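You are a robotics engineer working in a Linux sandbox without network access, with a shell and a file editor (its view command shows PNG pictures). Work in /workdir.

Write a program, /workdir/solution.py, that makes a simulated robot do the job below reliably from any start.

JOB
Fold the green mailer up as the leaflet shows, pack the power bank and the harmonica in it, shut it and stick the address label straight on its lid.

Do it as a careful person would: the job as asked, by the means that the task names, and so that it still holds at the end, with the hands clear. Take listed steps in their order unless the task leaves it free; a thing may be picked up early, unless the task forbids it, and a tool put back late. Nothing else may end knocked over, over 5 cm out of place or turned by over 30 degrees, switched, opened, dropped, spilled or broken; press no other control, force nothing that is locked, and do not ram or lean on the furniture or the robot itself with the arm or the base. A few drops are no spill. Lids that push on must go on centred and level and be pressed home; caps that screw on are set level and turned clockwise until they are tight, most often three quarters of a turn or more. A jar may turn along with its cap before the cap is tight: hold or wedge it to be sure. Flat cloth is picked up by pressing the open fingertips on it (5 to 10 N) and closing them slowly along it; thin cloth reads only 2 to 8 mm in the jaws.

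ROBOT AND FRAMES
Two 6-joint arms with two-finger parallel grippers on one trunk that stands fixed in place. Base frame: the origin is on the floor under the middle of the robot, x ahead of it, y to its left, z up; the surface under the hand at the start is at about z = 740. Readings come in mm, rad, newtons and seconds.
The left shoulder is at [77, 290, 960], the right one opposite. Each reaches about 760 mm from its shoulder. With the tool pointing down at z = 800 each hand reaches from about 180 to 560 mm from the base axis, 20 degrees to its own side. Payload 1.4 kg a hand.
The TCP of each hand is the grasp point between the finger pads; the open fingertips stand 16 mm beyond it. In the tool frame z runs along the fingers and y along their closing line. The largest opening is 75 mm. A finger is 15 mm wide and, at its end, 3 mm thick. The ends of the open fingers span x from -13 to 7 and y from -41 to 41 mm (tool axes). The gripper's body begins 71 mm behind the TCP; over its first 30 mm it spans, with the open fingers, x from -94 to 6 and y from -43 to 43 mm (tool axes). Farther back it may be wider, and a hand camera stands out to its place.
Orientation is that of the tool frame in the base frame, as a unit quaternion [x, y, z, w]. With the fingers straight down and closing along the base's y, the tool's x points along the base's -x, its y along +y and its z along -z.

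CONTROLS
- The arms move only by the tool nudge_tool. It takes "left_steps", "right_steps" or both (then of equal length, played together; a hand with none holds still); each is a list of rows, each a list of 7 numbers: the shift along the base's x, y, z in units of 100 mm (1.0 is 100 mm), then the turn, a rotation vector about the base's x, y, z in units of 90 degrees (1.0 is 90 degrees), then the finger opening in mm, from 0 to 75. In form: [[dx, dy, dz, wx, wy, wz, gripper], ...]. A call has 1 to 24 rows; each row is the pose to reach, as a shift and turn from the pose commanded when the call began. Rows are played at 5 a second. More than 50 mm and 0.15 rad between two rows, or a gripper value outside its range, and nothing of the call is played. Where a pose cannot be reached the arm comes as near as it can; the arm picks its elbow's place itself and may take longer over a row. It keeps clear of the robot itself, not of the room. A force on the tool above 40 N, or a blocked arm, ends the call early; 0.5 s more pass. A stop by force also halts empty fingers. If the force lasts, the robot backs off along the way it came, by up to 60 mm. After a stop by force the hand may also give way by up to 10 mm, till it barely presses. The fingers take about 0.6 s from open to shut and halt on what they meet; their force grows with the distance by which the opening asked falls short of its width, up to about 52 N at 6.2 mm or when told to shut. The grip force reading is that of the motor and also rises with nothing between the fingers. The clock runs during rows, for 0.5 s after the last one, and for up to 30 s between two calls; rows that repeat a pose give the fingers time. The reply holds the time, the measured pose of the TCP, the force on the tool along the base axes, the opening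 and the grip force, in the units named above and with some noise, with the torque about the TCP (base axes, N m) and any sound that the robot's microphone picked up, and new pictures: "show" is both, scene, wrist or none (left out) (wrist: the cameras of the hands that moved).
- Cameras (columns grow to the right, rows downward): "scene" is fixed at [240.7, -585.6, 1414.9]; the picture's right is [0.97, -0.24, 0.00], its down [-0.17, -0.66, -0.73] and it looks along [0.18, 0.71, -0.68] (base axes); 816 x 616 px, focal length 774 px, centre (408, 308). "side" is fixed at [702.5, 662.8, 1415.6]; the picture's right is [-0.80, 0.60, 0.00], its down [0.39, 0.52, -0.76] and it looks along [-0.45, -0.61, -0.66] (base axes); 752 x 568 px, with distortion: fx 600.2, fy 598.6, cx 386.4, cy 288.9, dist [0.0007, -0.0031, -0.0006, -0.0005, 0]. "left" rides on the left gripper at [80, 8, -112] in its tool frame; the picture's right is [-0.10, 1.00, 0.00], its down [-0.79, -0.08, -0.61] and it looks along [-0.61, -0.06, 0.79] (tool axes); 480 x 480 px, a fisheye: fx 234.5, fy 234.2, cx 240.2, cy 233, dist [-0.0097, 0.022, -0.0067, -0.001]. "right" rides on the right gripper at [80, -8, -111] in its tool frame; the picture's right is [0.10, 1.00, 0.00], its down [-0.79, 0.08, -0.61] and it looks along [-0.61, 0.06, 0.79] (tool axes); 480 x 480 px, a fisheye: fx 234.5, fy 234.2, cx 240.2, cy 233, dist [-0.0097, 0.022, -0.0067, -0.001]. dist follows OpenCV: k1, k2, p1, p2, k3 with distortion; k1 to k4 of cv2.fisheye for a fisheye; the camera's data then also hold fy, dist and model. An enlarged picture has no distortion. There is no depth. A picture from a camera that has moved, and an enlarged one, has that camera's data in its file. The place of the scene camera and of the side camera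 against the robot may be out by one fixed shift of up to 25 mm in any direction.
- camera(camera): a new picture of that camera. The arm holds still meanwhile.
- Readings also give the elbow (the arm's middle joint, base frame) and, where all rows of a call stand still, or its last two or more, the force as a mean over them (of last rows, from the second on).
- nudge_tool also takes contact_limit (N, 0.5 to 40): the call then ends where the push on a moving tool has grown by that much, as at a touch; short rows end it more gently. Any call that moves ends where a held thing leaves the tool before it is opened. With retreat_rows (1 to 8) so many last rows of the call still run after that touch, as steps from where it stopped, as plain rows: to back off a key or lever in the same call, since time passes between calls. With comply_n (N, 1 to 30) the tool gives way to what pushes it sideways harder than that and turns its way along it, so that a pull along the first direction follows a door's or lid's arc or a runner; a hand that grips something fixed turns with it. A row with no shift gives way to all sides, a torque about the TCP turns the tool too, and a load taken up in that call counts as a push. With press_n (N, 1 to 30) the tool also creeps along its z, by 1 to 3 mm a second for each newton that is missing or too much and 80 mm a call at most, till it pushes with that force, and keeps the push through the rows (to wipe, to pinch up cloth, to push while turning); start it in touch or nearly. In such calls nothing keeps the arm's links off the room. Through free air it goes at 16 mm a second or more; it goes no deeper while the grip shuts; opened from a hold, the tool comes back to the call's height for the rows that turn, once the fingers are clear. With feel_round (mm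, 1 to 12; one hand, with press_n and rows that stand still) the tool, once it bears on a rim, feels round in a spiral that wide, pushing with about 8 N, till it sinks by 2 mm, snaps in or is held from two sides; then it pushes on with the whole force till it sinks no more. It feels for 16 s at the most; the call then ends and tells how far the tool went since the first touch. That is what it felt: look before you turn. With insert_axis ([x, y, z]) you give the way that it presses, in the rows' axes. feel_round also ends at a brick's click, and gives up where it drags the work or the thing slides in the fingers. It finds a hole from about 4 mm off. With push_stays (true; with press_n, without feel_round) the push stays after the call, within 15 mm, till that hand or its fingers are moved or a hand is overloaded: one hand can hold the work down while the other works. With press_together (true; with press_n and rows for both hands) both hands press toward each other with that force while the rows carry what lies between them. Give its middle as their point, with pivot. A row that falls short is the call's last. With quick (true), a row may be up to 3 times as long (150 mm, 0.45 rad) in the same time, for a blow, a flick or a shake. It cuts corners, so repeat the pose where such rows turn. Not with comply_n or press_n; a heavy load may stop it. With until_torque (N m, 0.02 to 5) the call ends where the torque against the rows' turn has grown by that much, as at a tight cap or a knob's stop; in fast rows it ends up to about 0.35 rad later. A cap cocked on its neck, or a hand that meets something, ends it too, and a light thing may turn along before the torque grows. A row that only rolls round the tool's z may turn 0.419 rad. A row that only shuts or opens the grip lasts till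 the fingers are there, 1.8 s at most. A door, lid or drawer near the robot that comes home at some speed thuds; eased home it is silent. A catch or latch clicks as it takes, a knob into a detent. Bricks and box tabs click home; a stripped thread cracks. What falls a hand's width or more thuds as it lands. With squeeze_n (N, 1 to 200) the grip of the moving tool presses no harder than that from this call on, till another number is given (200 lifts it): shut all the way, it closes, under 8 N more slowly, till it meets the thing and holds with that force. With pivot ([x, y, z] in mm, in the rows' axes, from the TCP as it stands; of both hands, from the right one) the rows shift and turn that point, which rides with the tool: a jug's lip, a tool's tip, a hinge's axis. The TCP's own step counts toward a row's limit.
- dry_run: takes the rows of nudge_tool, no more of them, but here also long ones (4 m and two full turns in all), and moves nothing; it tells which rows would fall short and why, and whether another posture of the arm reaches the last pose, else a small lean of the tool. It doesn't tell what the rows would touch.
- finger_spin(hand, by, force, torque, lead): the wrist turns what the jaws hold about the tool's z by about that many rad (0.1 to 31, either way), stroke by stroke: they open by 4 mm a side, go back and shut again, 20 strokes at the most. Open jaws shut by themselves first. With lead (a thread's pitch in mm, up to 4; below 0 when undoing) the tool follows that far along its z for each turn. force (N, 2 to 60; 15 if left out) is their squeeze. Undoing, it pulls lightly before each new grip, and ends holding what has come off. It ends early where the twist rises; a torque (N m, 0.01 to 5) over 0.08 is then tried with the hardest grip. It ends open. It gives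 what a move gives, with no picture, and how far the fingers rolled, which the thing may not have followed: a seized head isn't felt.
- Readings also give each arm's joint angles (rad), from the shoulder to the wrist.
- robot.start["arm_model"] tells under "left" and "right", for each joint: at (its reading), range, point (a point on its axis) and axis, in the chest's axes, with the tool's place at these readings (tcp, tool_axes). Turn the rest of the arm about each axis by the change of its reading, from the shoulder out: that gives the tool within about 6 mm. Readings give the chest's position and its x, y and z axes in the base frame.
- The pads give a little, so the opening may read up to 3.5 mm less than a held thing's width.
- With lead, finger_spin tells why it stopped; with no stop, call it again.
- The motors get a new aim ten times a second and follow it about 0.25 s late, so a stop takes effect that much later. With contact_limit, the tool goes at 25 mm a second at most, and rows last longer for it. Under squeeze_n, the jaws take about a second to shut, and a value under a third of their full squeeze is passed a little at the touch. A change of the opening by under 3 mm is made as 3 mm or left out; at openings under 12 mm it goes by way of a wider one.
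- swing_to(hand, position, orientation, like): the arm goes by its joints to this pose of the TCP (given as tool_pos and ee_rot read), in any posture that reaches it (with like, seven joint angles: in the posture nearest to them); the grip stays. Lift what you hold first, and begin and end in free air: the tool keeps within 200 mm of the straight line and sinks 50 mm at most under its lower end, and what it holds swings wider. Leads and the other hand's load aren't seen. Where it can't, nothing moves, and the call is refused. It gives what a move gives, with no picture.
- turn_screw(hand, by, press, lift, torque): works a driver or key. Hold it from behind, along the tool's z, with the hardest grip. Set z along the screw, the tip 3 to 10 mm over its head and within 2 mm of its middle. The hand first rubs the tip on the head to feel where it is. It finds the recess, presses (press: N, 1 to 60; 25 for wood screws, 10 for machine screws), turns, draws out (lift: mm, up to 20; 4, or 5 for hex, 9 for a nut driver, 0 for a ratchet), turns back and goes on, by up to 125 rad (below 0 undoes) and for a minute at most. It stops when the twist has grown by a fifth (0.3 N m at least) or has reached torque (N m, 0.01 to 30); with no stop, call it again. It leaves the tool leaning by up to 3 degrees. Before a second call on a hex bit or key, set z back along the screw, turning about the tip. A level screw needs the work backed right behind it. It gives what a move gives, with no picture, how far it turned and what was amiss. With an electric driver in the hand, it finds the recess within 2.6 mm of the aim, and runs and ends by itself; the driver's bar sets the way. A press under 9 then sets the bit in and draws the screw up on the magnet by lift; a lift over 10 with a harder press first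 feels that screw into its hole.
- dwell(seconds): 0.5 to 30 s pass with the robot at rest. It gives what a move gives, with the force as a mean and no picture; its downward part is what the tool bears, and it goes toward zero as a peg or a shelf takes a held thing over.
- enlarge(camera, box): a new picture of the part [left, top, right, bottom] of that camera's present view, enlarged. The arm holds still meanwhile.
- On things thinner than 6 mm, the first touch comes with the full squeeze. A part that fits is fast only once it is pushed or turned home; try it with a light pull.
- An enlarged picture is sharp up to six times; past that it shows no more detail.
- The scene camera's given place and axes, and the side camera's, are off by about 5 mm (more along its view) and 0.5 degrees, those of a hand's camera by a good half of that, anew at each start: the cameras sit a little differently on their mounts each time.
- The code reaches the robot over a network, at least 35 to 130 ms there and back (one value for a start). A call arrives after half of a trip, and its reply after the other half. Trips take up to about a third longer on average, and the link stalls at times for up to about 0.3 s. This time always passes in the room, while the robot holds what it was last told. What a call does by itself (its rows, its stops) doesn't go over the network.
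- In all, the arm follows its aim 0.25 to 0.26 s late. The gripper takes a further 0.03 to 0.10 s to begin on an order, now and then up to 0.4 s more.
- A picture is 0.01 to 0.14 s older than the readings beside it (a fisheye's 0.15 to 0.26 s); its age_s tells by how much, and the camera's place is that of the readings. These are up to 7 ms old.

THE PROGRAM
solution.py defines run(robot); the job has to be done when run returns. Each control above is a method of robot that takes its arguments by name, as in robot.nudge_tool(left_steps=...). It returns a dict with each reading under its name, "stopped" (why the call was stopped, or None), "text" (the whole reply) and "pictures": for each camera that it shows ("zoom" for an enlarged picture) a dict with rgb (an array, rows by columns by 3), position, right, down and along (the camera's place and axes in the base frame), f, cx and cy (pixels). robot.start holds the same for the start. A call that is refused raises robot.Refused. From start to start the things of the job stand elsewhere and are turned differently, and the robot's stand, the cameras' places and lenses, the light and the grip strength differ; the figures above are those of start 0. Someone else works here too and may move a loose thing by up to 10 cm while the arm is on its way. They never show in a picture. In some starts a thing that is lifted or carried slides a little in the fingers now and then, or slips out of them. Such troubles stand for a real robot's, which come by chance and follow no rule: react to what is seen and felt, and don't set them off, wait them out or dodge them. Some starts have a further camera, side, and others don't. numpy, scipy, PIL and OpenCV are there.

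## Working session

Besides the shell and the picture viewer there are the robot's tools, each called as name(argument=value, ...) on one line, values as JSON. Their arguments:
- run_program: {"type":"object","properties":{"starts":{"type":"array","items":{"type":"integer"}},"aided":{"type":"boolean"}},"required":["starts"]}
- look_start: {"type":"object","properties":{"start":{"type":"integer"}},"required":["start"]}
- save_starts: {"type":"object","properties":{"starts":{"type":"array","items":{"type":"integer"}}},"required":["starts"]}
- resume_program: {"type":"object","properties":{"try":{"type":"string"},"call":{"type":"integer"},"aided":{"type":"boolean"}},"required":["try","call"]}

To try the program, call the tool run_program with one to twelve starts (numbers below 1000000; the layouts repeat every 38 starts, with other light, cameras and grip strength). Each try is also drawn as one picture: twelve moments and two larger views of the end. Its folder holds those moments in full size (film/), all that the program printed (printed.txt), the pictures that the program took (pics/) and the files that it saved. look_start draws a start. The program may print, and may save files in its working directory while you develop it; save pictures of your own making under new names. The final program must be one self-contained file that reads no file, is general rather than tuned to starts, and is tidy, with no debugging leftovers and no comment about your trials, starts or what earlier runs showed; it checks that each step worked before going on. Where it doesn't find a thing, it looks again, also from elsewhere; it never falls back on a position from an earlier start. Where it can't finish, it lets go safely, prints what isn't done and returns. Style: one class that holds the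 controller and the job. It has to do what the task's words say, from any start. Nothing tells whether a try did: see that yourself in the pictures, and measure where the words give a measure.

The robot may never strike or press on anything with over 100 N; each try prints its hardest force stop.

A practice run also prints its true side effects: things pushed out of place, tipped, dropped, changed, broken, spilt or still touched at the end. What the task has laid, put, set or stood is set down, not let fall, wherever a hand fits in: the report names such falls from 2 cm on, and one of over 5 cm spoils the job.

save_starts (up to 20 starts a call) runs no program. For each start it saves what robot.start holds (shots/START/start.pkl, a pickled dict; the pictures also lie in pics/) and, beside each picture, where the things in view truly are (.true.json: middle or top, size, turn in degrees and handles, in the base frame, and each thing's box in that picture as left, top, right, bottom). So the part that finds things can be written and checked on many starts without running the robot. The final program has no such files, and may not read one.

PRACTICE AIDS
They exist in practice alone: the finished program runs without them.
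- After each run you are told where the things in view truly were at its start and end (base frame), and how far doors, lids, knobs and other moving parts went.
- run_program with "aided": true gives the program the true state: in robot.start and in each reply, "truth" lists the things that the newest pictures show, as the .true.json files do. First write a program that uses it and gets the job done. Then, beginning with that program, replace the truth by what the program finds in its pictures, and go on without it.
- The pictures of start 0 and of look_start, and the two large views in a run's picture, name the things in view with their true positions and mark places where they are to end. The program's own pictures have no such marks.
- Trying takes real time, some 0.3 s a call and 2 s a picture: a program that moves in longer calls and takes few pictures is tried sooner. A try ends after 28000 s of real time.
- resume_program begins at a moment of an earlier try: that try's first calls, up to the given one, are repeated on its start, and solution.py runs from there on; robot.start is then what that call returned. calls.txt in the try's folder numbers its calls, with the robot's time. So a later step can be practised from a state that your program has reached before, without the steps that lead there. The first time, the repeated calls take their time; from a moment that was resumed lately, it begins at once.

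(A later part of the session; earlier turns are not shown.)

```bash
cd /workdir; cat dev/core.py
```

```text
"""Folds the green mailer, packs it, shuts it and labels it."""
import cv2
import numpy as np
from scipy.ndimage import map_coordinates
from scipy.spatial.transform import Rotation

LOG = []
HANDS = ("left", "right")
DEG = np.pi / 180
UP = np.array([0.0, 0.0, 1.0])
TABLE = 740.0
CARD = 3.0
JOINTS = [0, 1, 3, 4, 5, 6]
TIP = np.array([1.0, 0.0, 16.0])

# An arm's errors: joint zeros, backlash, sag, shift and turn of its foot, shift and turn of its camera.
ARM_MEAN = np.r_[0, 0, 0.7, 0, 0, 0, 0.15, 0.1, 0.03, 0.15, 0.13, 0.18, 0.05, -0.27, 0.85, 0.35,
                 0, 0, -1.5, 0, -0.75, 0, np.zeros(6)]
ARM_SPREAD = np.r_[0.6, 1, 1, 3.5, 2, 2.5, [0.04] * 6, 0.04, 0.08, 0.25, 0.25,
                   14, 8, 5, 0.7, 0.6, 0.3, 3, 3, 3, 0.25, 0.25, 0.25]
FRICTION = np.array([0.33, 1.35, 0.9, 1.15, 1.05, 0.88]) * DEG
STIFFNESS = np.array([80.0, 80.0, 80.0, 10.0, 10.0, 10.0]) * 1000


def mirrored(points):
    return [(-x, y) for x, y in points[::-1]]


def blank_panels():
    """The flat blank: name -> (parent, point on the hinge, hinge axis, outline, numbers of the cut edges)."""
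    notch = [(5, -108.7), (8.7, -112.5), (10, -117.8), (99.9, -117.8), (99.9, -58.9)]
    tuck = [(88, 231.2), (88, 266), (84.3, 275.7), (78, 282.6), (67, 286.3)]
    panels = {
        "base": (None, (0, 0), (1, 0), [(103.3, -58.9), (103.3, 58.9), (-103.3, 58.9), (-103.3, -58.9)], []),
        "front": ("base", (0, -58.9), (-1, 0), mirrored(notch) + [(0, -107.5)] + notch, [1, 8]),
        "back": ("base", (0, 58.9), (1, 0), [(99.9, 58.9), (99.9, 116.7), (-99.9, 116.7), (-99.9, 58.9)], []),
        "lid": ("back", (0, 116.7), (1, 0), [(92.1, 116.7), (92.1, 231.2), (-92.1, 231.2), (-92.1, 116.7)], []),
        "tuck": ("lid", (0, 231.2), (1, 0), tuck + mirrored(tuck), range(9)),
    }
    ear = [(99.9, 62.7), (153, 62.7), (156.2, 66), (156.2, 99.7), (132, 113.6), (99.9, 116.1)]
    wing = [(92.1, 120), (101, 122.7), (112.6, 129.8), (123.2, 140), (133.4, 154.2), (142.1, 170.5),
            (142.1, 209.8), (92.1, 227.8)]
    sides = {
        "front ear": ("front", 99.9, [(x, -y) for x, y in ear[::-1]], range(5)),
        "back ear": ("back", 99.9, ear, range(5)),
        "outer": ("base", 103.3, [(103.3, -61), (161.2, -61), (161.2, 61), (103.3, 61)], [0, 2]),
        "top": ("outer", 161.2, [(161.2, -57.3), (168.1, -57), (168.1, 57), (161.2, 57.3)], []),
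        "inner": ("top", 168.1, [(168.1, -57), (226.1, -53.7), (226.1, 53.7), (168.1, 57)], range(3)),
        "wing": ("lid", 92.1, wing, range(7)),
    }
    for side, sign in (("right", 1), ("left", -1)):
        for name, (parent, x, outline, cut) in sides.items():
            parent = f"{side} {parent}" if parent in sides else parent
            if sign < 0:
                outline, cut = mirrored(outline), [len(outline) - 2 - k for k in cut]
            panels[f"{side} {name}"] = (parent, (sign * x, 0), (0, -sign), outline, cut)
    return {name: (parent, np.array([*point, 0.0]), np.array([*axis, 0.0]), np.array(outline, float), list(cut))
            for name, (parent, point, axis, outline, cut) in panels.items()}


PANELS = blank_panels()
NAMES = list(PANELS)
ARM_AT = {"left": slice(0, 28), "right": slice(28, 56)}
BOX_AT = slice(56, 59)
FOLD_AT = {name: 58 + k for k, name in enumerate(NAMES) if k}
STATES = 58 + len(NAMES)


class Unfinished(Exception):
    """A step that could not be done."""


def unit(v):
    v = np.asarray(v, float)
    return v / np.maximum(np.linalg.norm(v, axis=-1, keepdims=True), 1e-12)


def skew(v):
    return np.array([[0, -v[2], v[1]], [v[2], 0, -v[0]], [-v[1], v[0], 0]])


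def turn(vector):
    angle = np.sqrt(np.dot(vector, vector))
    if angle < 1e-12:
        return np.eye(3)
    k = skew(np.asarray(vector) / angle)
    return np.eye(3) + np.sin(angle) * k + (1 - np.cos(angle)) * k @ k


def turn_of(matrix):
    return cv2.Rodrigues(np.ascontiguousarray(matrix))[0].ravel()


def frame(position=(0, 0, 0), axes=np.eye(3)):
    t = np.eye(4)
    t[:3, :3], t[:3, 3] = axes, position
    return t


def hinge(point, vector):
    r = turn(vector)
    return frame(point - r @ point, r)


def inverse(t):
    return frame(-t[:3, :3].T @ t[:3, 3], t[:3, :3].T)


def apply(t, points):
    return np.asarray(points, float) @ t[:3, :3].T + t[:3, 3]


def blend(a, b, share):
    """The pose that lies the given share of the way from a to b."""
    return frame(a[:3, 3] + share * (b[:3, 3] - a[:3, 3]), turn(share * turn_of(b[:3, :3] @ a[:3, :3].T)) @ a[:3, :3])


def hold_at(point, heading, lean_x=0.0, lean_y=0.0):
    """A fingertip pose: the camera side faces the heading, and the wrist leans toward +x and +y (degrees)."""
    c, s = np.cos(heading * DEG), np.sin(heading * DEG)
    down = np.array([[c, s, 0], [s, -c, 0], [0, 0, -1.0]])
    return frame(point, turn(np.array([-lean_y, lean_x, 0]) * DEG) @ down)


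def project(lens, local):
    """Pixels (centres at whole numbers) of points given in the camera's axes."""
    x, y, z = local[..., 0], local[..., 1], local[..., 2]
    if lens.get("model") == "fisheye":
        radius = np.hypot(x, y) + 1e-9
        angle = np.arctan2(radius, z)
        scale = angle * np.polyval([*lens["dist"][::-1], 1], angle ** 2) / radius
    else:
        scale = 1 / np.maximum(z, 1e-3)
    return np.stack([lens["cx"] + lens["f"] * scale * x, lens["cy"] + lens.get("fy", lens["f"]) * scale * y], -1) - 0.5


def sample(image, pixels):
    return map_coordinates(image, [pixels[..., 1], pixels[..., 0]], order=1, mode="constant", cval=np.nan)


def inside(outline, points):
    a, b = outline, np.roll(outline, -1, 0)
    x, y = points[..., 0, None], points[..., 1, None]
    rise = np.where(b[:, 1] == a[:, 1], 1e-9, b[:, 1] - a[:, 1])
    crossed = ((a[:, 1] > y) != (b[:, 1] > y)) & (x < a[:, 0] + (y - a[:, 1]) * (b[:, 0] - a[:, 0]) / rise)
    return crossed.sum(-1) % 2 == 1


def hand_balls(opening):
    """Balls (x, y, z, radius) that cover a gripper, its wrist and its camera, in the fingertips' frame."""
    balls = []
    for depth in (2, 7, 13, 20, 28, 36, 45, 54, 62):
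        back = np.interp(depth, [0, 7, 29, 50, 63, 70], [-6, -12, -32, -52, -72, -95])
        half = np.interp(depth, [0, 6, 26, 70], [2.5, 3, 7, 27]) / 2
        for x in np.linspace(back + half, 6 - half, int((6 - back) / max(2 * half, 8)) + 2):
            balls += [(x, side * (opening / 2 + half), -depth, half) for side in (-1, 1)]
    wide = max(46, opening / 2 + 27) - 10
    balls += [(x, y, -depth, 10) for x in np.linspace(-85, -4, 6) for y in np.linspace(-wide, wide, 7) for depth in (81, 95)]
    balls += [(-45, 0, -depth, 31) for depth in (125, 150, 175)]
    balls += [(x, 0, -136, 8) for x in range(-5, 75, 13)] + [(85, 0, -136, 23)]
    return np.array(balls)


def panel_gaps(frames, name, balls):
    """How far each ball is from a panel."""
    local, a = apply(inverse(frames[name]), balls[:, :3]), PANELS[name][3]
    side = np.roll(a, -1, 0) - a
    offset = local[:, None, :2] - a
    share = np.clip((offset * side).sum(2) / (side ** 2).sum(1), 0, 1)
    beside = np.linalg.norm(offset - share[..., None] * side, axis=2).min(1) * ~inside(a, local[:, :2])
    return np.hypot(beside, np.maximum(abs(local[:, 2]) - CARD / 2, 0)) - balls[:, 3]


class MailerJob:
    """The controller of both arms, the estimate of arms and mailer, and the steps of the job."""

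    def __init__(self, robot):
        self.robot = robot
        self.reply = robot.start
        self.model, self.joints, self.command, self.aim, self.way = {}, {}, {}, {}, {}
        self.lag, self.lag_spread, self.grip, self.goal, self.mount = {}, {}, {}, {}, {}
        chest = np.array(robot.start["chest position"])
        for hand in HANDS:
            m = robot.start["arm_model"][hand]
            axes = Rotation.from_matrix(np.array(m["tool_axes"]).T).as_matrix()
            self.model[hand] = dict(at=np.array(m["at"])[JOINTS], range=np.array(m["range"])[JOINTS],
                                    point=np.array(m["point"])[JOINTS] + chest, axis=unit(m["axis"])[JOINTS],
                                    tool=frame(np.array(m["tcp"]) + chest, axes))
            self.way[hand] = np.zeros(6)
            self.lag[hand] = np.stack([np.zeros(6), FRICTION], 1)
            self.lag_spread[hand] = np.array([np.diag([0.3 * f, 0.3 * f]) ** 2 for f in FRICTION])
            self.grip[hand] = robot.start[f"{hand}_opening"]
        self.state = np.r_[ARM_MEAN, ARM_MEAN, np.zeros(STATES - 56)]
        self.spread = np.diag(np.r_[ARM_SPREAD, ARM_SPREAD, 30, 30, 8, np.full(STATES - 59, 0.05)] ** 2)
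        self.note(robot.start)
        for hand in HANDS:
            self.command[hand], self.aim[hand] = self.read_tool(hand), self.joints[hand]
            self.goal[hand] = self.tip(hand)

    # ---- the arms

    def chain(self, hand, q):
        """The tool's pose at these joint angles, and each joint's point and axis."""
        m, t = self.model[hand], np.eye(4)
        points, axes = np.empty((6, 3)), np.empty((6, 3))
        for j in range(6):
            points[j], axes[j] = apply(t, m["point"][j]), t[:3, :3] @ m["axis"][j]
            t = t @ hinge(m["point"][j], m["axis"][j] * (q[j] - m["at"][j]))
        return t @ m["tool"], points, axes

    def solve(self, hand, pose, seed, margin=0.0):
        """Joint angles for a tool pose, and how far they miss it."""
        q, limits = np.array(seed, float), self.model[hand]["range"]
        weight = np.array([1, 1, 1, 100, 100, 100.0])
        for _ in range(40):
            t, points, axes = self.chain(hand, q)
            error = np.r_[pose[:3, 3] - t[:3, 3], turn_of(pose[:3, :3] @ t[:3, :3].T)] * weight
            if np.linalg.norm(error) < 0.02:
                break
            jacobian = np.vstack([np.cross(axes, t[:3, 3] - points).T, axes.T]) * weight[:, None]
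            step = np.linalg.solve(jacobian.T @ jacobian + 9 * np.eye(6), jacobian.T @ error)
            step *= min(1, 0.4 / max(abs(step).max(), 1e-9))
            q = np.clip(q + step, limits[:, 0] + margin, limits[:, 1] - margin)
        return q, np.linalg.norm(error)

    def weight_torques(self, hand, q):
        tool, points, axes = self.chain(hand, q)
        places = np.array([(points[1] + points[2]) / 2, (points[2] + points[3]) / 2, points[4],
                           apply(tool, [-44, 0, -120])])
        weights = np.outer([1.2, 1.0, 0.7, 0.7], -9.81 * UP)
        return np.array([np.cross(places[j:] - points[j + 1], weights[j:]).sum(0) @ axes[j + 1]
                         for j in range(4)]) / 1000

    def joint_errors(self, hand, q, way, state):
        c = state[ARM_AT[hand]]
        return (c[:6] - c[6:12] * way + np.r_[0, c[12:16] * self.weight_torques(hand, q), 0]) * DEG

    def foot(self, hand, state):
        c = state[ARM_AT[hand]]
        return frame(c[16:19]) @ hinge(self.model[hand]["point"][0], c[19:22] * DEG)

    def correction(self, hand, q, way, state):
        """What takes a pose as read to where it truly is."""
        true = self.chain(hand, q + self.joint_errors(hand, q, way, state))[0]
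        return self.foot(hand, state) @ true @ inverse(self.chain(hand, q)[0])

    def read_tool(self, hand):
        return frame(self.reply[f"{hand}_tool_pos"], Rotation.from_quat(self.reply[f"{hand}_ee_rot"]).as_matrix())

    def tip(self, hand):
        """The true pose of the fingertips' end."""
        fix = self.correction(hand, self.joints[hand], self.way[hand], self.state)
        return fix @ self.read_tool(hand) @ frame(TIP)

    def motors_for(self, hand, tip, seed):
        """The joint readings at which the fingertips truly have this pose, and by how much they miss it."""
        errors = self.joint_errors(hand, seed, 0, self.state)
        tool = inverse(self.foot(hand, self.state)) @ tip @ frame(-TIP)
        q, miss = self.solve(hand, tool, seed + errors, margin=-0.1)
        q = q - self.joint_errors(hand, q - errors, 0, self.state)
        limits = self.model[hand]["range"]
        beyond = np.maximum(np.maximum(limits[:, 0] + 0.03 - q, q - limits[:, 1] + 0.03), 0)
        return q, miss + 200 * beyond.sum()

    def arm_balls(self, hand, q, opening):
        """Balls that cover the hand and the forearm at these joint readings."""
        tool, points, _ = self.chain(hand, q + self.joint_errors(hand, q, 0, self.state))
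        foot, balls = self.foot(hand, self.state), hand_balls(opening)
        balls[:, :3] = apply(foot @ tool @ frame(TIP), balls[:, :3])
        links = [points[4] + s * (points[3] - points[4]) for s in (0, 0.5)]
        links += [points[3] + s * (points[2] - points[3]) for s in np.linspace(0, 1, 7)]
        return np.vstack([balls, np.c_[apply(foot, links), np.full(len(links), 45.0)]])

    def note(self, reply):
        if "left_tool_pos" in reply:
            self.reply = reply
            for hand in HANDS:
                self.joints[hand] = np.array(reply[f"{hand}_joint angles"])[JOINTS]
        return reply

    def learn_lag(self, hand):
        """Updates how far each joint rests behind its aim, from a move through free air."""
        for j in np.nonzero(abs(self.way[hand]) > 0.99)[0]:
            row = np.array([1, self.way[hand][j]])
            spread = self.lag_spread[hand][j] + np.diag([0.08, 0.04]) ** 2 * FRICTION[j] ** 2
            gain = spread @ row / (row @ spread @ row + (0.15 * FRICTION[j]) ** 2)
            surprise = self.aim[hand][j] - self.joints[hand][j] - row @ self.lag[hand][j]
            self.lag[hand][j] += gain * np.clip(surprise, -FRICTION[j], FRICTION[j])
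            self.lag_spread[hand][j] = spread - np.outer(gain, row @ spread)

    def aims(self, hand, track):
        """The motors' aims and ways along a track of (fingertip pose, opening, push), with friction made up for."""
        q, way, result = self.joints[hand], self.way[hand], []
        limits = self.model[hand]["range"]
        for pose, opening, push in track:
            new, miss = self.motors_for(hand, pose, q)
            if miss > 8:
                raise Unfinished(f"the {hand} hand cannot reach {np.round(pose[:3, 3])}")
            way = np.clip(way + (new - q) / (0.1 * DEG), -1, 1)
            q = new
            aim = q + self.lag[hand][:, 0] + (self.lag[hand][:, 1] + self.state[ARM_AT[hand]][6:12] * DEG) * way
            if push is not None:
                tool, points, axes = self.chain(hand, q)
                aim = aim + np.cross(axes, apply(tool, TIP) - points) @ push / STIFFNESS
            result.append((np.clip(aim, limits[:, 0] + 0.01, limits[:, 1] - 0.01), way, opening))
        return result

    def play(self, tracks, free=True, rest=1, **options):
        """Plays tracks of equal length for one or both hands."""
        hands = list(tracks)
        planned = {hand: self.aims(hand, tracks[hand]) for hand in hands}
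        rows, last = [], {hand: self.aim[hand] for hand in hands}
        for k in range(len(planned[hands[0]])):
            parts = 1
            for hand in hands:
                a, b = self.chain(hand, last[hand])[0], self.chain(hand, planned[hand][k][0])[0]
                parts = max(parts, np.linalg.norm(b[:3, 3] - a[:3, 3]) / 42,
                            np.linalg.norm(turn_of(b[:3, :3] @ a[:3, :3].T)) / 0.13)
            for share in np.linspace(0, 1, int(np.ceil(parts)) + 1)[1:]:
                rows.append({hand: (last[hand] + share * (planned[hand][k][0] - last[hand]), *planned[hand][k][1:])
                             for hand in hands})
            last = {hand: planned[hand][k][0] for hand in hands}
        rows += rows[-1:] * rest
        for first in range(0, len(rows), 24):
            if not self.send(rows[first:first + 24], options):
                return False
        for hand in hands:
            self.goal[hand] = tracks[hand][-1][0]
            if free:
                self.learn_lag(hand)
        return True

    def send(self, rows, options):
        steps = {}
        for hand in rows[0]:
            start, steps[f"{hand}_steps"] = self.command[hand], []
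            for row in rows:
                pose = self.chain(hand, row[hand][0])[0]
                step = np.r_[(pose[:3, 3] - start[:3, 3]) / 100, turn_of(pose[:3, :3] @ start[:3, :3].T) / (np.pi / 2)]
                steps[f"{hand}_steps"].append([*map(float, step), float(row[hand][2])])
        reply = self.note(self.robot.nudge_tool(**steps, **options))
        for hand in rows[0]:
            self.aim[hand], self.way[hand], self.grip[hand] = rows[-1][hand]
            self.command[hand] = self.chain(hand, self.aim[hand])[0]
        LOG.append({h: (self.aim[h].copy(), self.joints[h].copy(), reply[h + "_contact_force"], reply[h + "_ft_torque"]) for h in HANDS})
        if reply["stopped"] or "out of reach" in reply["text"]:
            print("NOTE", reply["t"], [line[:150] for line in reply["text"].split("\n") if "row" in line])
            for hand in rows[0]:
                self.command[hand], self.aim[hand] = self.read_tool(hand), self.joints[hand]
                self.goal[hand] = self.tip(hand)
            return False
        return True

    def track(self, hand, poses, step, opening=None, push=None):
        """Even steps from the hand's last goal through the given poses."""
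        opening = self.grip[hand] if opening is None else opening
        result, last = [], self.goal[hand]
        for pose in poses:
            count = max(np.linalg.norm(pose[:3, 3] - last[:3, 3]) / step,
                        np.linalg.norm(turn_of(pose[:3, :3] @ last[:3, :3].T)) / min(0.12, step / 100), 1)
            result += [(blend(last, pose, s), opening, push) for s in np.linspace(0, 1, int(np.ceil(count)) + 1)[1:]]
            last = pose
        return result

    def move(self, hand, *poses, step=25.0, opening=None, push=None, free=True, rest=1, **options):
        return self.play({hand: self.track(hand, poses, step, opening, push)}, free and push is None, rest, **options)

    def settle(self, hand, within=1.0):
        """Corrects what is left of the way to the goal."""
        for _ in range(3):
            if np.linalg.norm(self.tip(hand)[:3, 3] - self.goal[hand][:3, 3]) < within:
                break
            self.move(hand, self.goal[hand])

    def swing(self, hand, tip):
        """Goes to a pose in free air by the joints, which also makes the commanded pose known."""
        q, _ = self.motors_for(hand, tip, self.joints[hand])
        pose = self.chain(hand, q)[0]
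        before = self.joints[hand]
        self.note(self.robot.swing_to(hand=hand, position=pose[:3, 3].tolist(), like=np.insert(q, 2, 0).tolist(),
                                      orientation=Rotation.from_matrix(pose[:3, :3]).as_quat().tolist()))
        self.command[hand], self.aim[hand], self.goal[hand] = pose, q, tip
        self.way[hand] = np.clip((self.joints[hand] - before) / (0.1 * DEG), -1, 1)

    # ---- pictures

    def view_of(self, hand, picture):
        rgb = picture["rgb"].astype(np.float32)
        axes = Rotation.from_matrix(np.stack([picture["right"], picture["down"], picture["along"]], 1)).as_matrix()
        soft = cv2.GaussianBlur(rgb, (0, 0), 0.7)
        red, green, blue = cv2.split(soft)
        return dict(hand=hand, lens={k: v for k, v in picture.items() if k != "rgb"}, rgb=rgb,
                    read=frame(picture["position"], axes), joints=self.joints[hand], way=self.way[hand],
                    green=green - red, light=soft.mean(2),
                    card=((green - red > 0.2 * (green + red + 10)) & (green > 0.95 * blue)).astype(np.float32))

    def look(self, hand):
        return self.view_of(hand, self.robot.camera(camera=hand)["pictures"][hand])

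    def camera_pose(self, view, state):
        c = state[ARM_AT[view["hand"]]]
        fix = self.correction(view["hand"], view["joints"], view["way"], state)
        return fix @ view["read"] @ frame(c[22:25], turn(c[25:] * DEG))

    def camera_slopes(self, view, state):
        """How the camera shifts and turns (world axes) with each of its arm's errors."""
        hand, camera = view["hand"], self.camera_pose(view, state)
        _, points, axes = self.chain(hand, view["joints"] + self.joint_errors(hand, view["joints"], view["way"], state))
        place = camera[:3, 3]
        joints = np.vstack([np.cross(axes, place - apply(self.foot(hand, state), points)).T, axes.T]) * DEG
        foot = np.block([[np.eye(3), -skew(place - points[0]) * DEG], [np.zeros((3, 3)), np.eye(3) * DEG]])
        mount = np.kron(np.diag([1, DEG]), camera[:3, :3])
        return np.hstack([joints, -joints * view["way"], joints[:, 1:5] * self.weight_torques(hand, view["joints"]),
                          foot, mount])

    # ---- the mailer's model

    def box(self, state=None):
        """The mailer's frame: under the middle of its base, x to its right side, y toward its lid."""
        x, y, yaw = (self.state if state is None else state)[BOX_AT]
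        return frame([x, y, TABLE], turn(yaw * DEG * UP))

    def fold(self, name):
        return self.state[FOLD_AT[name]]

    def panel_frames(self, state):
        frames = {"base": self.box(state) @ frame(UP * CARD / 2)}
        for name, (parent, point, axis, _, _) in PANELS.items():
            if parent:
                frames[name] = frames[parent] @ hinge(point, axis * state[FOLD_AT[name]] * DEG)
        return frames

    def edge_points(self, frames, eye):
        """Points on the rims of the faces that the eye sees: place, outward direction, edge direction, panel."""
        result = []
        for k, (name, (_, _, _, outline, cut)) in enumerate(PANELS.items()):
            t = frames[name]
            face = np.sign(apply(inverse(t), eye)[2]) * CARD / 2
            for e in cut:
                a, b = outline[e], outline[e + 1]
                length = np.linalg.norm(b - a)
                if length < 8:
                    continue
                count, along = max(1, int((length - 4) / 5)), (b - a) / length
                for s in 2 + (length - 4) * (np.arange(count) + 0.5) / count:
                    result.append(np.r_[apply(t, [*(a + s * along), face]), t[:3, :2] @ [along[1], -along[0]],
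                                        t[:3, :2] @ along, k])
        result = np.array(result)
        return result[:, :3], result[:, 3:6], result[:, 6:9], result[:, 9].astype(int)

    def hidden(self, frames, eye, points, owners):
        result = np.zeros(len(points), bool)
        for k, name in enumerate(NAMES):
            back = inverse(frames[name])
            a, b = apply(back, eye), apply(back, points)
            share = a[2] / np.where(a[2] == b[:, 2], 1e-9, a[2] - b[:, 2])
            near = (share > 0) & (share < 1) & (owners != k)
            result[near] |= inside(PANELS[name][3], (a + share[near, None] * (b[near] - a))[:, :2])
        return result

    def find_edges(self, view, camera, frames, reach):
        """Seeks the mailer's edges within reach (pixels) of where they are expected."""
        eye, back = camera[:3, 3], inverse(camera)
        points, outward, along, owners = self.edge_points(frames, eye)
        pixel = project(view["lens"], apply(back, points))
        tangent = unit(project(view["lens"], apply(back, points + along)) - pixel)
        normal = np.stack([tangent[:, 1], -tangent[:, 0]], 1)
        normal *= np.sign(((project(view["lens"], apply(back, points + outward)) - pixel) * normal).sum(1))[:, None]
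        offsets = np.arange(-reach - 1, reach + 1.01, 0.5)
        profile = sample(view["green"], pixel[:, None] + offsets[:, None] * normal[:, None])
        drop = np.nan_to_num(profile[:, :-2] - profile[:, 2:])
        best = np.argmax(drop[:, 1:-1] * (1 - 0.3 * abs(offsets[2:-2]) / reach), 1) + 1
        a, b, c = (drop[np.arange(len(points)), best + k] for k in (-1, 0, 1))
        offset = offsets[best + 1] + 0.5 * np.clip(0.5 * (a - c) / np.minimum(a - 2 * b + c, -1e-6), -1, 1) - 0.2
        found = pixel + offset[:, None] * normal
        good = (b > 7) & (b >= np.maximum(a, c)) & (sample(view["card"], found - 2.5 * normal) > 0.5)
        good &= sample(view["light"], found + 3 * normal) > 45
        good &= ~self.hidden(frames, eye, points, owners)
        good &= ~self.hidden(frames, eye, points + 3 * outward, owners) & ~self.covered(frames, points + 3 * outward, owners)
        return points[good], owners[good], found[good], normal[good]

    def covered(self, frames, points, owners):
        result = np.zeros(len(points), bool)
        for k, name in enumerate(NAMES):
            local = apply(inverse(frames[name]), points)
            result |= (owners != k) & (abs(local[:, 2]) < 3) & inside(PANELS[name][3], local[:, :2])
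        return result

    def point_slopes(self, frames, points, owners):
        """How points of the panels move with the mailer's place and folds."""
        slopes = np.zeros((len(points), 3, STATES))
        slopes[:, 0, 56] = slopes[:, 1, 57] = 1
        slopes[:, :, 58] = np.cross(UP, points - frames["base"][:3, 3]) * DEG
        for k in np.unique(owners):
            name, mine = NAMES[k], owners == k
            while name != "base":
                parent, point, axis, _, _ = PANELS[name]
                t = frames[name]
                slopes[mine, :, FOLD_AT[name]] = np.cross(t[:3, :3] @ axis, points[mine] - apply(t, point)) * DEG
                name = parent
        return slopes

    def absorb(self, view, reaches=(8, 5, 3, 2.5, 2.5)):
        """Fits the estimate of the arm and the mailer to a picture. Returns the number of edge points that fit."""
        prior = np.r_[self.state, np.zeros(6)]
        information = np.zeros((STATES + 6, STATES + 6))
        information[:STATES, :STATES] = np.linalg.inv(self.spread)
        information[STATES:, STATES:] = np.diag(1 / np.array([0.5, 0.5, 0.5, 0.1 * DEG, 0.1 * DEG, 0.1 * DEG]) ** 2)
        x = prior.copy()

        def camera_at(x):
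            camera = self.camera_pose(view, x)
            return frame(camera[:3, 3] + x[-6:-3], turn(x[-3:]) @ camera[:3, :3])

        for reach in reaches:
            frames = self.panel_frames(x)
            points, owners, found, normal = self.find_edges(view, camera_at(x), frames, reach)
            if len(points) < 8:
                return 0
            flat = np.array([apply(inverse(frames[NAMES[k]]), p) for p, k in zip(points, owners)])
            for _ in range(3):
                frames, camera = self.panel_frames(x), camera_at(x)
                stack = np.array([frames[name] for name in NAMES])[owners]
                points = np.einsum("nij,nj->ni", stack[:, :3, :3], flat) + stack[:, :3, 3]
                misses = [((project(view["lens"], apply(inverse(camera), points + d)) - found) * normal).sum(1)
                          for d in np.vstack([np.zeros(3), np.eye(3) * 0.1])]
                miss, pull = misses[0], (np.array(misses[1:]) - misses[0]).T / 0.1
                by_camera = -np.hstack([pull, np.cross(points - camera[:3, 3], pull)])
                slopes = np.hstack([np.einsum("ni,nis->ns", pull, self.point_slopes(frames, points, owners)), by_camera])
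                slopes[:, ARM_AT[view["hand"]]] = by_camera @ self.camera_slopes(view, x)
                weight = 1 / (1 + (miss / max(0.5, reach / 5)) ** 2) / max(0.7, reach / 5) ** 2
                total = information + (slopes.T * weight) @ slopes
                x -= np.linalg.solve(total, (slopes.T * weight) @ miss + information @ (x - prior))
        self.state, self.spread = x[:STATES], np.linalg.inv(total)[:STATES, :STATES]
        view["camera"], view["edges"] = camera_at(x), (found, miss, owners)
        return int((abs(miss) < 1).sum())
```

```bash
cd /workdir; cat dev/job.py; cat dev/devtools.py; cat solution.py
```

```text
from core import *
import core

SIDE = {"left": -1, "right": 1}
OTHER = {"left": "right", "right": "left"}
CREASE = 1.2


def rest_after(most):
    """The angle to which a crease springs back from the furthest that it has been folded."""
    return max(0.0, 0.6 * (most - 13))


def between(angle, table):
    """Interpolates the rows (angle, values...) of a table."""
    table = np.array(table, float)
    return np.array([np.interp(angle, table[:, 0], column) for column in table[:, 1:].T])


class Job(MailerJob):

    def prepare(self):
        self.most = dict.fromkeys(NAMES, 0.0)
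        self.load = dict.fromkeys(HANDS, 0.0)
        self.busy = ()

    # ---- touching the mailer

    def at(self, hand, point, heading, lean_x=0.0, lean_y=0.0):
        """A fingertip pose given in the mailer's frame as for the right hand, and mirrored for the left."""
        side = SIDE[hand]
        return self.box() @ hold_at(np.multiply(point, [side, 1, 1]), heading if side > 0 else -180 - heading,
                                    side * lean_x, lean_y)

    def toward(self, hand, vector):
        return self.box()[:3, :3] @ np.multiply(vector, [SIDE[hand], 1, 1])

    def local(self, hand, point=None):
        point = self.tip(hand)[:3, 3] if point is None else point
        return apply(inverse(self.box()), point) * [SIDE[hand], 1, 1]

    def folded(self, angles):
        state = self.state.copy()
        for name, angle in angles.items():
            state[FOLD_AT[name]] = angle
        return self.panel_frames(state)

    def creased(self, name, angle):
        self.most[name] = max(self.most[name], angle)
        self.state[FOLD_AT[name]] = rest_after(self.most[name])

    def ready(self, hand):
        """Takes the hand up and out to its side of the mailer."""
        self.move(hand, self.at(hand, (235, -40, 140), -80, 15, -15), opening=0, step=35)

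    def press(self, hand, pose, force):
        """Sets the shut fingers down at a pose and bears on it."""
        self.move(hand, frame(UP * 8) @ pose, opening=0, step=15)
        self.settle(hand, 1.5)
        self.play({hand: self.track(hand, [pose], 3, push=-2 * UP) + [(pose, 0, -f * UP) for f in (4, force / 2, force)]}, False)
        self.load[hand] = force

    def ease(self, hand, *poses, step=12):
        """Takes the push off the hand where it is, then goes on through the poses."""
        here = self.goal[hand] = self.tip(hand)
        rows = [(here, self.grip[hand], -self.load[hand] * share * UP) for share in (0.5, 0.15, 0)]
        self.load[hand] = 0
        self.play({hand: rows + self.track(hand, poses, step)}, False)

    def hold(self, hand, point, attitude, force=18, over=75):
        pose = self.at(hand, (*point, CARD), *attitude)
        self.move(hand, frame(UP * over) @ pose, opening=0)
        self.press(hand, pose, force)

    def let_go(self, hand, over=75):
        self.ease(hand, frame(UP * 15) @ self.tip(hand), frame(UP * over) @ self.goal[hand])
        self.ready(hand)

    def lift(self, hand, edge, y, radius, attitude, angle, radial=6.0):
        """Raises a flap that lies on the table by the friction of the fingertips on its outer edge."""
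        def pose(x, z, t=0):
            return self.at(hand, (x, y, z), *between(t, attitude))

        edge += 2.5
        self.move(hand, pose(edge + 6, 50), opening=0)
        self.move(hand, pose(edge + 6, 10), step=15)
        self.settle(hand, 1.5)
        self.move(hand, pose(edge + 6, 0), step=3, push=-4 * UP, rest=0)
        self.play({hand: [(pose(edge + 4 * (1 - k), 0), 0, self.toward(hand, [-radial * k, 0, -5]))
                          for k in (0.15, 0.3, 0.5, 0.75, 1)]}, False)
        pivot = self.local(hand) - [radius, 0, 0]
        self.trace("loaded", hand, self.local(hand))
        reached, along = 0.0, 1.5
        for _ in range(25):
            rows = []
            for t in np.minimum(reached + np.array([2, 4, 7, 10]), angle + 3):
                c, s = np.cos(t * DEG), np.sin(t * DEG)
                rows.append((pose(pivot[0] + radius * c, pivot[2] + radius * s, t), 0,
                             self.toward(hand, [-radial * c - along * s, 0, along * c - radial * s])))
            self.play({hand: rows}, False, rest=0)
            arm = self.local(hand) - pivot
            before, reached = reached, np.arctan2(arm[2], arm[0]) / DEG
            self.trace("", hand, arm, reached, along)
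            if np.hypot(arm[0], arm[2]) < radius - 10 or reached > angle - 3:
                break
            along += 0.7 * np.clip((7 - (reached - before)) / 5, -1, 1)
        x, _, z = self.local(hand)
        self.ease(hand, pose(x + 14, z + 3, reached), pose(x + 30, z + 15, reached), step=7)
        return reached

    def finger_pose(self, hand, point, attitude, opening, roll=0.0):
        """The hand's pose that puts the end of its lower finger's pad at a point."""
        pose = self.at(hand, point, *attitude)
        pose[:3, :3] = turn(self.box()[:3, 0] * roll * DEG) @ pose[:3, :3]
        return pose @ frame([0, opening / 2 * np.sign(pose[2, 1]), 0])

    def finger(self, hand):
        """Where the end of the lower finger's pad is."""
        tip = self.tip(hand)
        return self.local(hand, apply(tip, [0, -self.grip[hand] / 2 * np.sign(tip[2, 1]), 0]))

    def drive(self, hand, row, values, push, most, chunk=4):
        """Follows rows (pose, opening, way, side push), pushing along the way as hard as it takes to keep up."""
        parts = np.array_split(values, max(1, len(values) // chunk))
        for k, part in enumerate(parts + [values[-1:]] * 4):
            rows = [row(value) for value in part]
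            self.play({hand: [(pose, opening, way * push + side) for pose, opening, way, side in rows]}, False, rest=0)
            behind = (rows[-1][0][:3, 3] - self.tip(hand)[:3, 3]) @ rows[-1][2]
            self.trace("", hand, part[-1], behind, push)
            if k >= len(parts) - 1 and (behind < 2 or push >= most):
                break
            push = np.clip(push + 0.18 * behind, 0, most)
        return push, behind

    def release(self, hand, row, values, push):
        """Goes back along such rows, easing the push off."""
        shares = np.clip(np.linspace(0.8, -0.3, len(values)), 0, 1)
        self.play({hand: [(pose, opening, (way * push + side) * share)
                          for (pose, opening, way, side), share in zip(map(row, values), shares)]}, False, rest=0)

    def sweep(self, hand, name, on, spot, last, attitude, push, most, clear=14):
        """Folds a crease to an angle by pushing on the outside of a panel, and lets it spring back."""
        _, point, axis, _, _ = PANELS[name]

        def row(angle, out=0.0, back=0.0):
            frames = self.folded({name: angle})
            place = apply(frames[on], [(spot[0] + out) * SIDE[hand], spot[1], -5])
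            way = np.cross(frames[name][:3, :3] @ axis, place - apply(frames[name], point))
            pose = self.at(hand, self.local(hand, place), *between(angle, attitude)) @ frame([0, 0, -back])
            pose[2, 3] = max(pose[2, 3], TABLE + 5)
            return pose, 0, unit(way), 0

        first = self.fold(name) - clear
        self.move(hand, row(first, 38, 50)[0], opening=0)
        self.move(hand, row(first, 38)[0], row(first)[0], step=10, free=False, rest=0)
        push, behind = self.drive(hand, row, np.linspace(first, last, int((last - first) / 4))[1:], push, most)
        self.creased(name, last)
        first = self.fold(name) - clear
        self.release(hand, row, np.linspace(last, first, 12), push)
        self.move(hand, row(first, 38)[0], row(first, 38, 50)[0], step=15, free=False)

    def trace(self, *what):
        pass

    # ---- the steps

    def start_back(self, hand):
        """Bends a back ear up a little, slides a finger under it, and raises the back wall."""
        opening, attitude = 42, (-90, 62, 0)
        self.hold(OTHER[hand], (15, 15), (-15, 16, -8), 21)
        angle = self.lift(hand, 156.2, 89, 56, [(0, -90, -3, -10), (60, -90, 10, -10)], 41)
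        self.creased(f"{hand} back ear", angle)

        def pose(x, z=0.0, angle=0.0):
            c, s = np.cos(angle * DEG), np.sin(angle * DEG)
            return self.finger_pose(hand, (x, 58.9 + 47 * c, 2.5 + z + 47 * s), attitude, opening, min(angle + 3, 32))

        def row(angle):
            way = self.toward(hand, [0, -np.sin(angle * DEG), np.cos(angle * DEG)])
            return pose(93, 0, angle), opening, way, self.toward(hand, [-2, 0, 0])

        self.move(hand, pose(190, 60), opening=opening)
        self.move(hand, pose(168, 9), step=15)
        self.settle(hand, 1.5)
        self.move(hand, pose(168, -1), step=3, push=-4 * UP)
        self.trace("down", hand, self.finger(hand))
        rows = [(pose(x, -1), opening, self.toward(hand, [np.interp(x, [100, 125], [-6, -1]), 0, np.interp(x, [105, 135], [-2, -4])]))
                for x in range(162, 100, -6)]
        rows += [(pose(x, 0, angle), opening, self.toward(hand, [angle / 4 - 6, 0, angle / 2.5]))
                 for x, angle in ((99, 2), (96, 4), (93, 7), (93, 10), (93, 14))]
        self.play({hand: rows}, False)
        self.trace("wedged", hand, self.finger(hand))
        push, behind = self.drive(hand, row, np.arange(16, 37, 4), 7, 11, chunk=3)
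        self.trace("lifted", hand, self.finger(hand))
        self.creased("back", 32)
        self.release(hand, row, np.arange(28, 3, -6), push)
        self.move(hand, pose(175, 2), pose(200, 50), step=15, free=False)

    def crease_back(self, hand):
        holder, wing = OTHER[hand], f"{hand} wing"
        attitude = [(0, -90, 54, -12), (90, -90, 50, -15), (170, -90, 40, 0)]
        self.sweep(hand, "back", wing, (118, 185), 82, attitude, 2, 7, clear=12)
        self.let_go(holder)
        self.trace("half", hand)
        self.hold(holder, (195, 0), (-90, 20, -10), 20)
        self.sweep(hand, "back", wing, (115, 185), 168, attitude, 1, 9, clear=10)
        self.ready(hand)
        self.let_go(holder)

    def crease_front(self, hand):
        """Tips the mailer back by its lid to get a finger under the front wall, and creases the wall."""
        other = OTHER[hand]

        def tipping(by):
            return self.at(other, self.local(other, apply(self.folded({})["lid"], [70 * SIDE[other], 215, 5 - by])), -10, 20, -60)

        def row(angle, out=0.0):
            c, s = np.cos(angle * DEG), np.sin(angle * DEG)
            radius, opening, *attitude = between(angle, [(0, 41, 70, 0, 5, -40), (50, 44, 60, 0, 8, -40),
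                                                         (110, 46, 10, 0, 18, -35), (172, 46, 4, 0, 22, -20)])
            point = (72, -58.9 - radius * c - 1.5 * s - out, max(5, 1.5 + radius * s - 1.5 * c))
            return self.finger_pose(hand, point, attitude, opening), opening, self.toward(hand, [0, s, c]), 0

        self.move(other, tipping(-40), opening=0)
        self.move(other, tipping(55), step=6, free=False)
        self.trace("tipped", other)
        self.move(hand, self.at(hand, (170, -110, 90), -30, 10, -25))
        self.move(hand, frame(self.toward(hand, [0, 0, 40])) @ row(0, out=14)[0], row(0, out=14)[0], row(0)[0], opening=70, step=12)
        self.trace("under", hand, self.finger(hand))
        self.move(other, tipping(-30), step=10)
        self.hold(other, (55, -5), (-25, 28, -22), 16, over=60)
        self.trace("held", hand, self.finger(hand))
        push, behind = self.drive(hand, row, np.arange(9, 166, 4), 4, 16)
        self.trace("swept", hand, self.finger(hand))
        self.creased("front", 165)
        self.release(hand, row, np.arange(158, 70, -9), push)
        self.move(hand, frame(UP * 60) @ self.goal[hand])
        self.ready(hand)
        self.let_go(other)
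import pickle,numpy as np,os,glob
np.set_printoptions(suppress=True,linewidth=200,precision=1,floatmode='fixed')
def truth(reply): return {t['name']:t for t in reply.get('truth',[])}
class Counter:
    def __init__(s,robot,n=0): s._r=robot;s.n=n;s.Refused=robot.Refused;s.start=robot.start;s.last=robot.start
    def __getattr__(s,name):
        f=getattr(s._r,name)
        def g(**k):
            r=f(**k);s.n+=1;s.last=r;return r
        return g
def dev(J,n=0): J.robot=Counter(J.robot,n)
def checkpoint(J,name):
    d={k:v for k,v in J.__dict__.items() if k!='robot' and not callable(v)}
    pickle.dump((J.robot.n,d),open(f'ck_{name}.pkl','wb'));print('checkpoint',name,'call',J.robot.n)
def restore(cls,robot,path):
    n,d=pickle.load(open(path,'rb'));J=cls.__new__(cls);J.__dict__.update(d);J.robot=Counter(robot,n);return J
SHORT={'front wall':'front','back wall':'back','tuck flap':'tuck'}
def folds(reply):
    out={}
    for t in reply.get('truth',[]):
        if 'now' in t:
            n=t['name'][13:];n=SHORT.get(n,n).replace(' wall top',' top').replace(' wall','').replace('lid wing','wing');out[n]=t['now']
    return out
def show(J,tag=''):
    r=J.robot.last;T=truth(r);b=T.get('green mailer',{})
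    print(tag,f"#{J.robot.n}",b.get('centre'),b.get('yaw'),b.get('tilt'),{k.replace('right ','R').replace('left ','L'):v for k,v in folds(r).items() if abs(v)>0.5})
def snap(J,cam='side',size=330,at=(0,20,30)):
    from core import project,apply
    c=J.fixed[cam];P=apply(J.box(),at)-c['position']
    loc=np.array([P@c['right'],P@c['down'],P@c['along']]);u=project({k:v for k,v in c.items() if k!='model'},loc);w=size/2*c['f']/loc[2]
    H,W=c['shape']
    b=[int(max(0,u[0]-w*1.32)),int(max(0,u[1]-w)),int(min(W,u[0]+w*1.32)),int(min(H,u[1]+w))]
    return J.robot.enlarge(camera=cam,box=b)
def fixed(J,start):
    st=pickle.load(open(f'/workdir/shots/{start}/start.pkl','rb'))
    J.fixed={k:{**{a:b for a,b in p.items() if a!='rgb'},'shape':p['rgb'].shape[:2]} for k,p in st['pictures'].items()}
def where(J,h):
    from core import inverse
    t=inverse(J.box())@J.tip(h);g=inverse(J.box())@J.goal[h]
    return f"{h[0]} tip {t[:3,3]} goal {g[:3,3]} F {J.box()[:3,:3].T@np.array(J.reply[h+'_contact_force'])}"
def handsnap(J,h,point,size=50):
    from core import project,apply,inverse
    if h not in J.mount:
        v=J.look(h);J.mount[h]=(inverse(J.read_tool(h))@v['read'],v['lens'])
    m,lens=J.mount[h]
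    cam=J.camera_pose(dict(hand=h,joints=J.joints[h],way=J.way[h],read=J.read_tool(h)@m),J.state)
    loc=apply(inverse(cam),point);u=project(lens,loc);w=size/2*lens['f']/np.linalg.norm(loc)
    return J.robot.enlarge(camera=h,box=[int(max(0,u[0]-w)),int(max(0,u[1]-w)),int(min(480,u[0]+w)),int(min(480,u[1]+w))])
def F3(J,names):
    f=folds(J.reply);return ' '.join(f"{f.get(n,np.nan):.1f}" for n in names)
def devjob(path):
    import job
    class D(job.Job):
        def trace(s,tag,hand,*a):
            f={k.replace('right ','R').replace('left ','L'):round(v) for k,v in folds(s.reply).items() if abs(v)>0.9}
            if not tag:
                last=s.__dict__.get('lastf',{});s.lastf=f;f={k:v for k,v in f.items() if last.get(k)!=v}
                print('  ',*[np.round(x,1) for x in a],str(f).replace("'",""),end=';');return
            print(f'#{s.robot.n}',tag,*[np.round(x,1) if not isinstance(x,str) else x for x in a],'err',s.local(hand)-s.local(hand,s.goal[hand][:3,3]),str(f).replace("'",""))
        def sync(s,tag=''):
            """aided: take the truth as the estimate"""
            T=truth(s.reply);b=T['green mailer'];old=s.state[56:59].copy()
            A=[];
            fr=s.folded({})
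            for n,t in T.items():
                if 'pivot' in t:
                    k=list(folds({'truth':[t]}))[0];s.state[job.FOLD_AT[k]]=t['now']
                    if job.PANELS[k][0]=='base':A.append((job.PANELS[k][1][:2],t['pivot'][:2]))
            yaw=b['yaw']
            if len(A)>=2:
                a=np.array([x for x,_ in A]+[[0,0]]);c=np.array([x for _,x in A]+[b['centre'][:2]]);a-=a.mean(0);c-=c.mean(0)
                y2=np.degrees(np.arctan2((a[:,0]*c[:,1]-a[:,1]*c[:,0]).sum(),(a*c).sum()));yaw=np.clip(y2,yaw-.5,yaw+.5)
            s.state[56:59]=[*b['centre'][:2],yaw];show(s,tag)
    def make(robot):
        J=restore(D,robot,path)
        if not hasattr(J,'most'):J.prepare()
        return J
    return make
import sys
sys.path.insert(0,'/workdir/dev')
from job import *
from devtools import *
def run(robot):
    J=devjob('/workdir/runs/019_start29/ck_can.pkl')(robot)
    for h in HANDS:J.ready(h)
    J.look('left')
    J.start_back('left');J.sync('started');checkpoint(J,'a')
    if J.fold('back')<5:return
    J.crease_back('left');J.ready('right');J.look('left');J.ready('left');J.sync('back');checkpoint(J,'b')
    if J.fold('back')<75:return
    J.crease_front('right');J.sync('front');checkpoint(J,'c')
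```

View /workdir/start0/pics/000_scene.png

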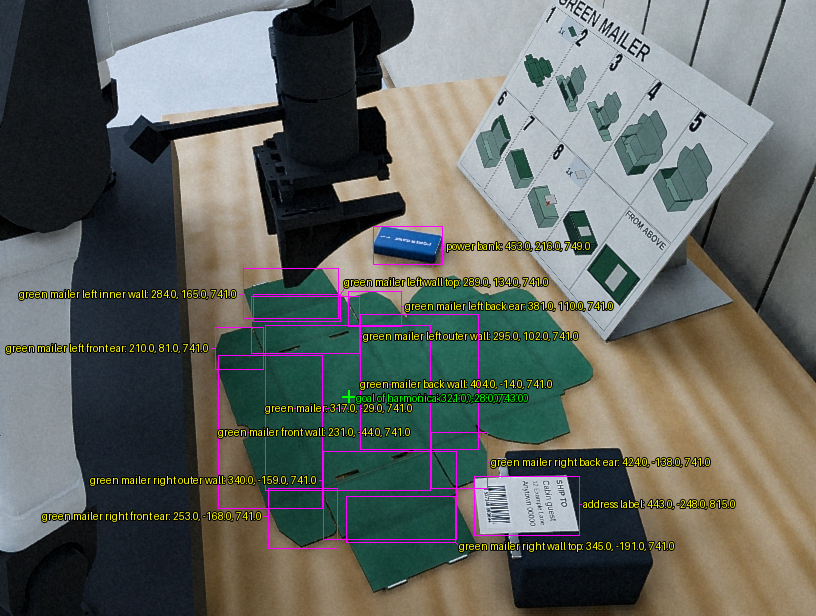

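```bash
cd /workdir; cat runs/031_start29/printed.txt | cut -c1-1500; ls runs/031_start29 runs/031_start29/film runs/004_start0/pics; cat dev/mock.py dev/m1.py
```

```text
#58 loaded [155.4  84.4   2.3] err [-3.3 -4.6  2.3] {}
   [54.2 -1.6  4.2] 4.4 1.5 {Lback ear: 4};   [53.2 -1.3  8.6] 9.2 1.9 {Lback ear: 9};   [51.9 -1.0 14.0] 15.1 2.2 {Lback ear: 14};   [50.4 -0.9 18.9] 20.6 2.3 {Lback ear: 20};   [48.9 -1.0 23.1] 25.2 2.5 {Lback ear: 24};   [46.9 -0.8 27.1] 30.0 2.9 {Lback ear: 29};   [40.3 -0.6 36.7] 42.3 3.2 {Lback ear: 42};#69 down [169.3 106.1   3.4] err [1.1 0.3 1.8] {Lback ear: 18}
#70 wedged [ 97.0 104.6  11.1] err [ 4.0  0.3 -2.7] {Lback ear: 29, back: 12}
   24 0.5 7 {Lback ear: 29, back: 25};   36 3.9 7.1 {Lback ear: 30, back: 32};   36 3.7 7.8 {back: 33};   36 1.7 8.5 {Lback ear: 31, back: 35};#74 lifted [96.6 96.5 27.7] err [ 3.6 -0.3 -2.4] {Lback ear: 31, back: 35}
started #76 [403.0, -3.0, 741.0] -87.0 0 {'back': 10.3, 'Lback ear': 19.5, 'Lwing': -1.4}
checkpoint a call 76
   20.3 8.7 2 {Lwing: 10, back: 18, Lback ear: 20};   42.4 -0.0 3.6 {Lwing: 45, back: 29, lid: 4};   64.4 -1.9 3.6 {Lwing: 44, back: 51, lid: 6};   82.0 -14.5 3.2 {back: 13, Lwing: 25};#86 half err [-0.6 -2.5 -6.0] {Lwing: 25, Lback ear: 20}
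   52.1 -3.9 1 {Lback ear: 19, lid: -1, back: 14};   68.7 -1.0 0.3 {};   85.2 -0.5 0.1 {};   101.8 0.0 0.0 {};   118.3 0.5 0.0 {};   134.9 0.0 0.1 {};   151.4 -1.8 0.1 {};   168.0 -3.0 0.0 {};back #110 [403.0, -3.0, 742.0] -87.0 0 {'Lback ear': 19.4}
checkpoint b call 110
#112 tipped err [-0.8  0.0  2.1] {Lback ear: 19, Lwing: 25, back: 14, lid: -1}
#114 under [ 69.3 -98.0   8.4] err [-2.7  1.8  3.5] {Lback ear: 19, Lwing: 25, back: 14, lid: -1}
#121 held [ 68.6 -96.8   8.4] err [-3.4  3.0  3.6] {Lback ear: 19, back: 14}
   21 -14.0 4 {Lback ear: 19, back: 14};   37 -6.3 1.5 {};   53 -0.7 0.3 {};   69 0.2 0.2 {};   85 -0.0 0.2 {};   101 1.1 0.2 {};   117 -0.7 0.4 {};   133 -0.8 0.3 {};   149 -1.4 0.2 {};   165 -0.8 0.0 {};#131 swept [ 70.7 -14.3  14.1] err [-1.3  0.6 -0.7] {Lback ear: 19, back: 14}
front #136 [403.0, -3.0, 741.0] -87.0 0 {'Lback ear': 19.4}
checkpoint c call 136
runs/004_start0/pics:
000_left.json
000_left.png
000_right.json
000_right.png
000_scene.json
000_scene.png
000_side.json
000_side.png
001_zoom.json
001_zoom.png
002_zoom.json
002_zoom.png
003_zoom.json
003_zoom.png
004_zoom.json
004_zoom.png
005_zoom.json
005_zoom.png
006_zoom.json
006_zoom.png
007_zoom.json
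007_zoom.png
008_zoom.json
008_zoom.png
009_zoom.json
009_zoom.png
010_zoom.json
010_zoom.png
011_zoom.json
011_zoom.png
012_zoom.json
012_zoom.png
013_zoom.json
013_zoom.png
014_zoom.json
014_zoom.png
015_zoom.json
015_zoom.png

runs/031_start29:
calls.txt
ck_a.pkl
ck_b.pkl
ck_c.pkl
film
film.png
pics
printed.txt
solution.py

runs/031_start29/film:
00_88s.png
01_102s.png
02_108s.png
03_122s.png
04_141s.png
05_148s.png
06_166s.png
07_175s.png
08_197s.png
09_220s.png
10_233s.png
11_255s.png
import sys,pickle,inspect
sys.path.insert(0,'/workdir/dev')
from job import *
from devtools import *
class Mock(Job):
    def __init__(s,x=420,y=0,yaw=-90,quiet=False):
        class Rb: start=pickle.load(open('/workdir/shots/29/start.pkl','rb'))
        Job.__init__(s,Rb);s.prepare();s.state[BOX_AT]=[x,y,yaw];s.q={};s.quiet=quiet;s.seen={}
        s.poses={}
        for h in HANDS:
            s.goal[h]=s.at(h,(235,-40,140),-80,15,-15);s.joints[h]=s.motors_for(h,s.goal[h],s.joints[h])[0];s.grip[h]=0
    def tip(s,h):return s.goal.get(h,np.eye(4))
    def folded(s,angles):
        s.anim=dict(angles);return Job.folded(s,angles)
    def at(s,*a,**k):
        p=Job.at(s,*a,**k)
        if getattr(s,'anim',None):s.poses[np.round(p[:3,3]).tobytes()]=s.anim;s.anim=None
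        return p
    def settle(s,*a):pass
    def lift(s,hand,edge,y,radius,attitude,angle,radial=6.):
        r=Job.lift(s,hand,edge,y,radius,attitude,angle,radial);return angle
    def dwell(s,*a):pass
    def play(s,tracks,free=True,rest=1,**o):
        st=[f for f in inspect.stack()[1:8] if f.filename.endswith('job.py')]
        tag='/'.join(f'{f.function}:{f.lineno}' for f in st[::-1][:2])
        worst={}
        def rec(k,v,info):
            if v<worst.get(k,(1e9,))[0]:worst[k]=(v,info)
        for k in range(len(list(tracks.values())[0])):
            for h,tr in tracks.items():
                pose,op,push=tr[k]
                q,miss=s.motors_for(h,pose,s.joints[h]);s.joints[h]=q;s.goal[h]=pose;s.grip[h]=op
                lim=s.model[h]['range'];m=np.minimum(q-lim[:,0],lim[:,1]-q)/DEG
                here=np.round(s.local(h,pose[:3,3])).astype(int).tolist()
                rec('reach',-miss+1 if miss>1 else 99,(h[0],here));rec('J%d'%(m.argmin()+1),m.min(),(h[0],here))
                if push is not None:
                    t,p,a=s.chain(h,q);aim=q+np.cross(a,apply(t,TIP)-p)@push/STIFFNESS
                    rec('offset',100-np.linalg.norm(s.chain(h,aim)[0][:3,3]-t[:3,3]),(h[0],here))
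                    m=np.minimum(aim-lim[:,0],lim[:,1]-aim)/DEG;rec('J%d'%(m.argmin()+1),m.min(),(h[0],here))
            fr=Job.folded(s,s.poses.get(np.round(pose[:3,3]).tobytes(),{}))
            B={h:s.arm_balls(h,s.joints[h],s.grip[h]) for h in HANDS}
            for h in HANDS:
                b=B[h];d=apply(inverse(s.goal[h]),b[:,:3]);far=d[:,2]<-22;b=b[far];d=d[far]
                for n in NAMES:
                    g=panel_gaps(fr,n,b);i=g.argmin();rec(h[0]+':'+n,g[i],(np.round(d[i]).astype(int).tolist(),here))
                rec(h[0]+':table',(b[:,2]-b[:,3]).min()-TABLE,here)
                near=b[b[:,2]-b[:,3]<905];rec(h[0]+':platform',(near[:,0]-near[:,3]).min()-160 if len(near) else 99,here)
            a,b=B['left'],B['right'];g=np.linalg.norm(a[:,None,:3]-b[None,:,:3],axis=2)-a[:,None,3]-b[None,:,3]
            rec('arms',g.min()-20,here)
        for k,(v,info) in worst.items():
            key=(tag.split(':')[0],k)
            if v<5 and v<s.seen.get(key,99)-2:s.seen[key]=v;print(' ',tag,k,round(v),str(info).replace(' ',''))
        return True
from mock import *
for x in(403,):
    print(x);J=Mock(x);J.start_back('left');J.crease_back('left');J.crease_front('right')
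```

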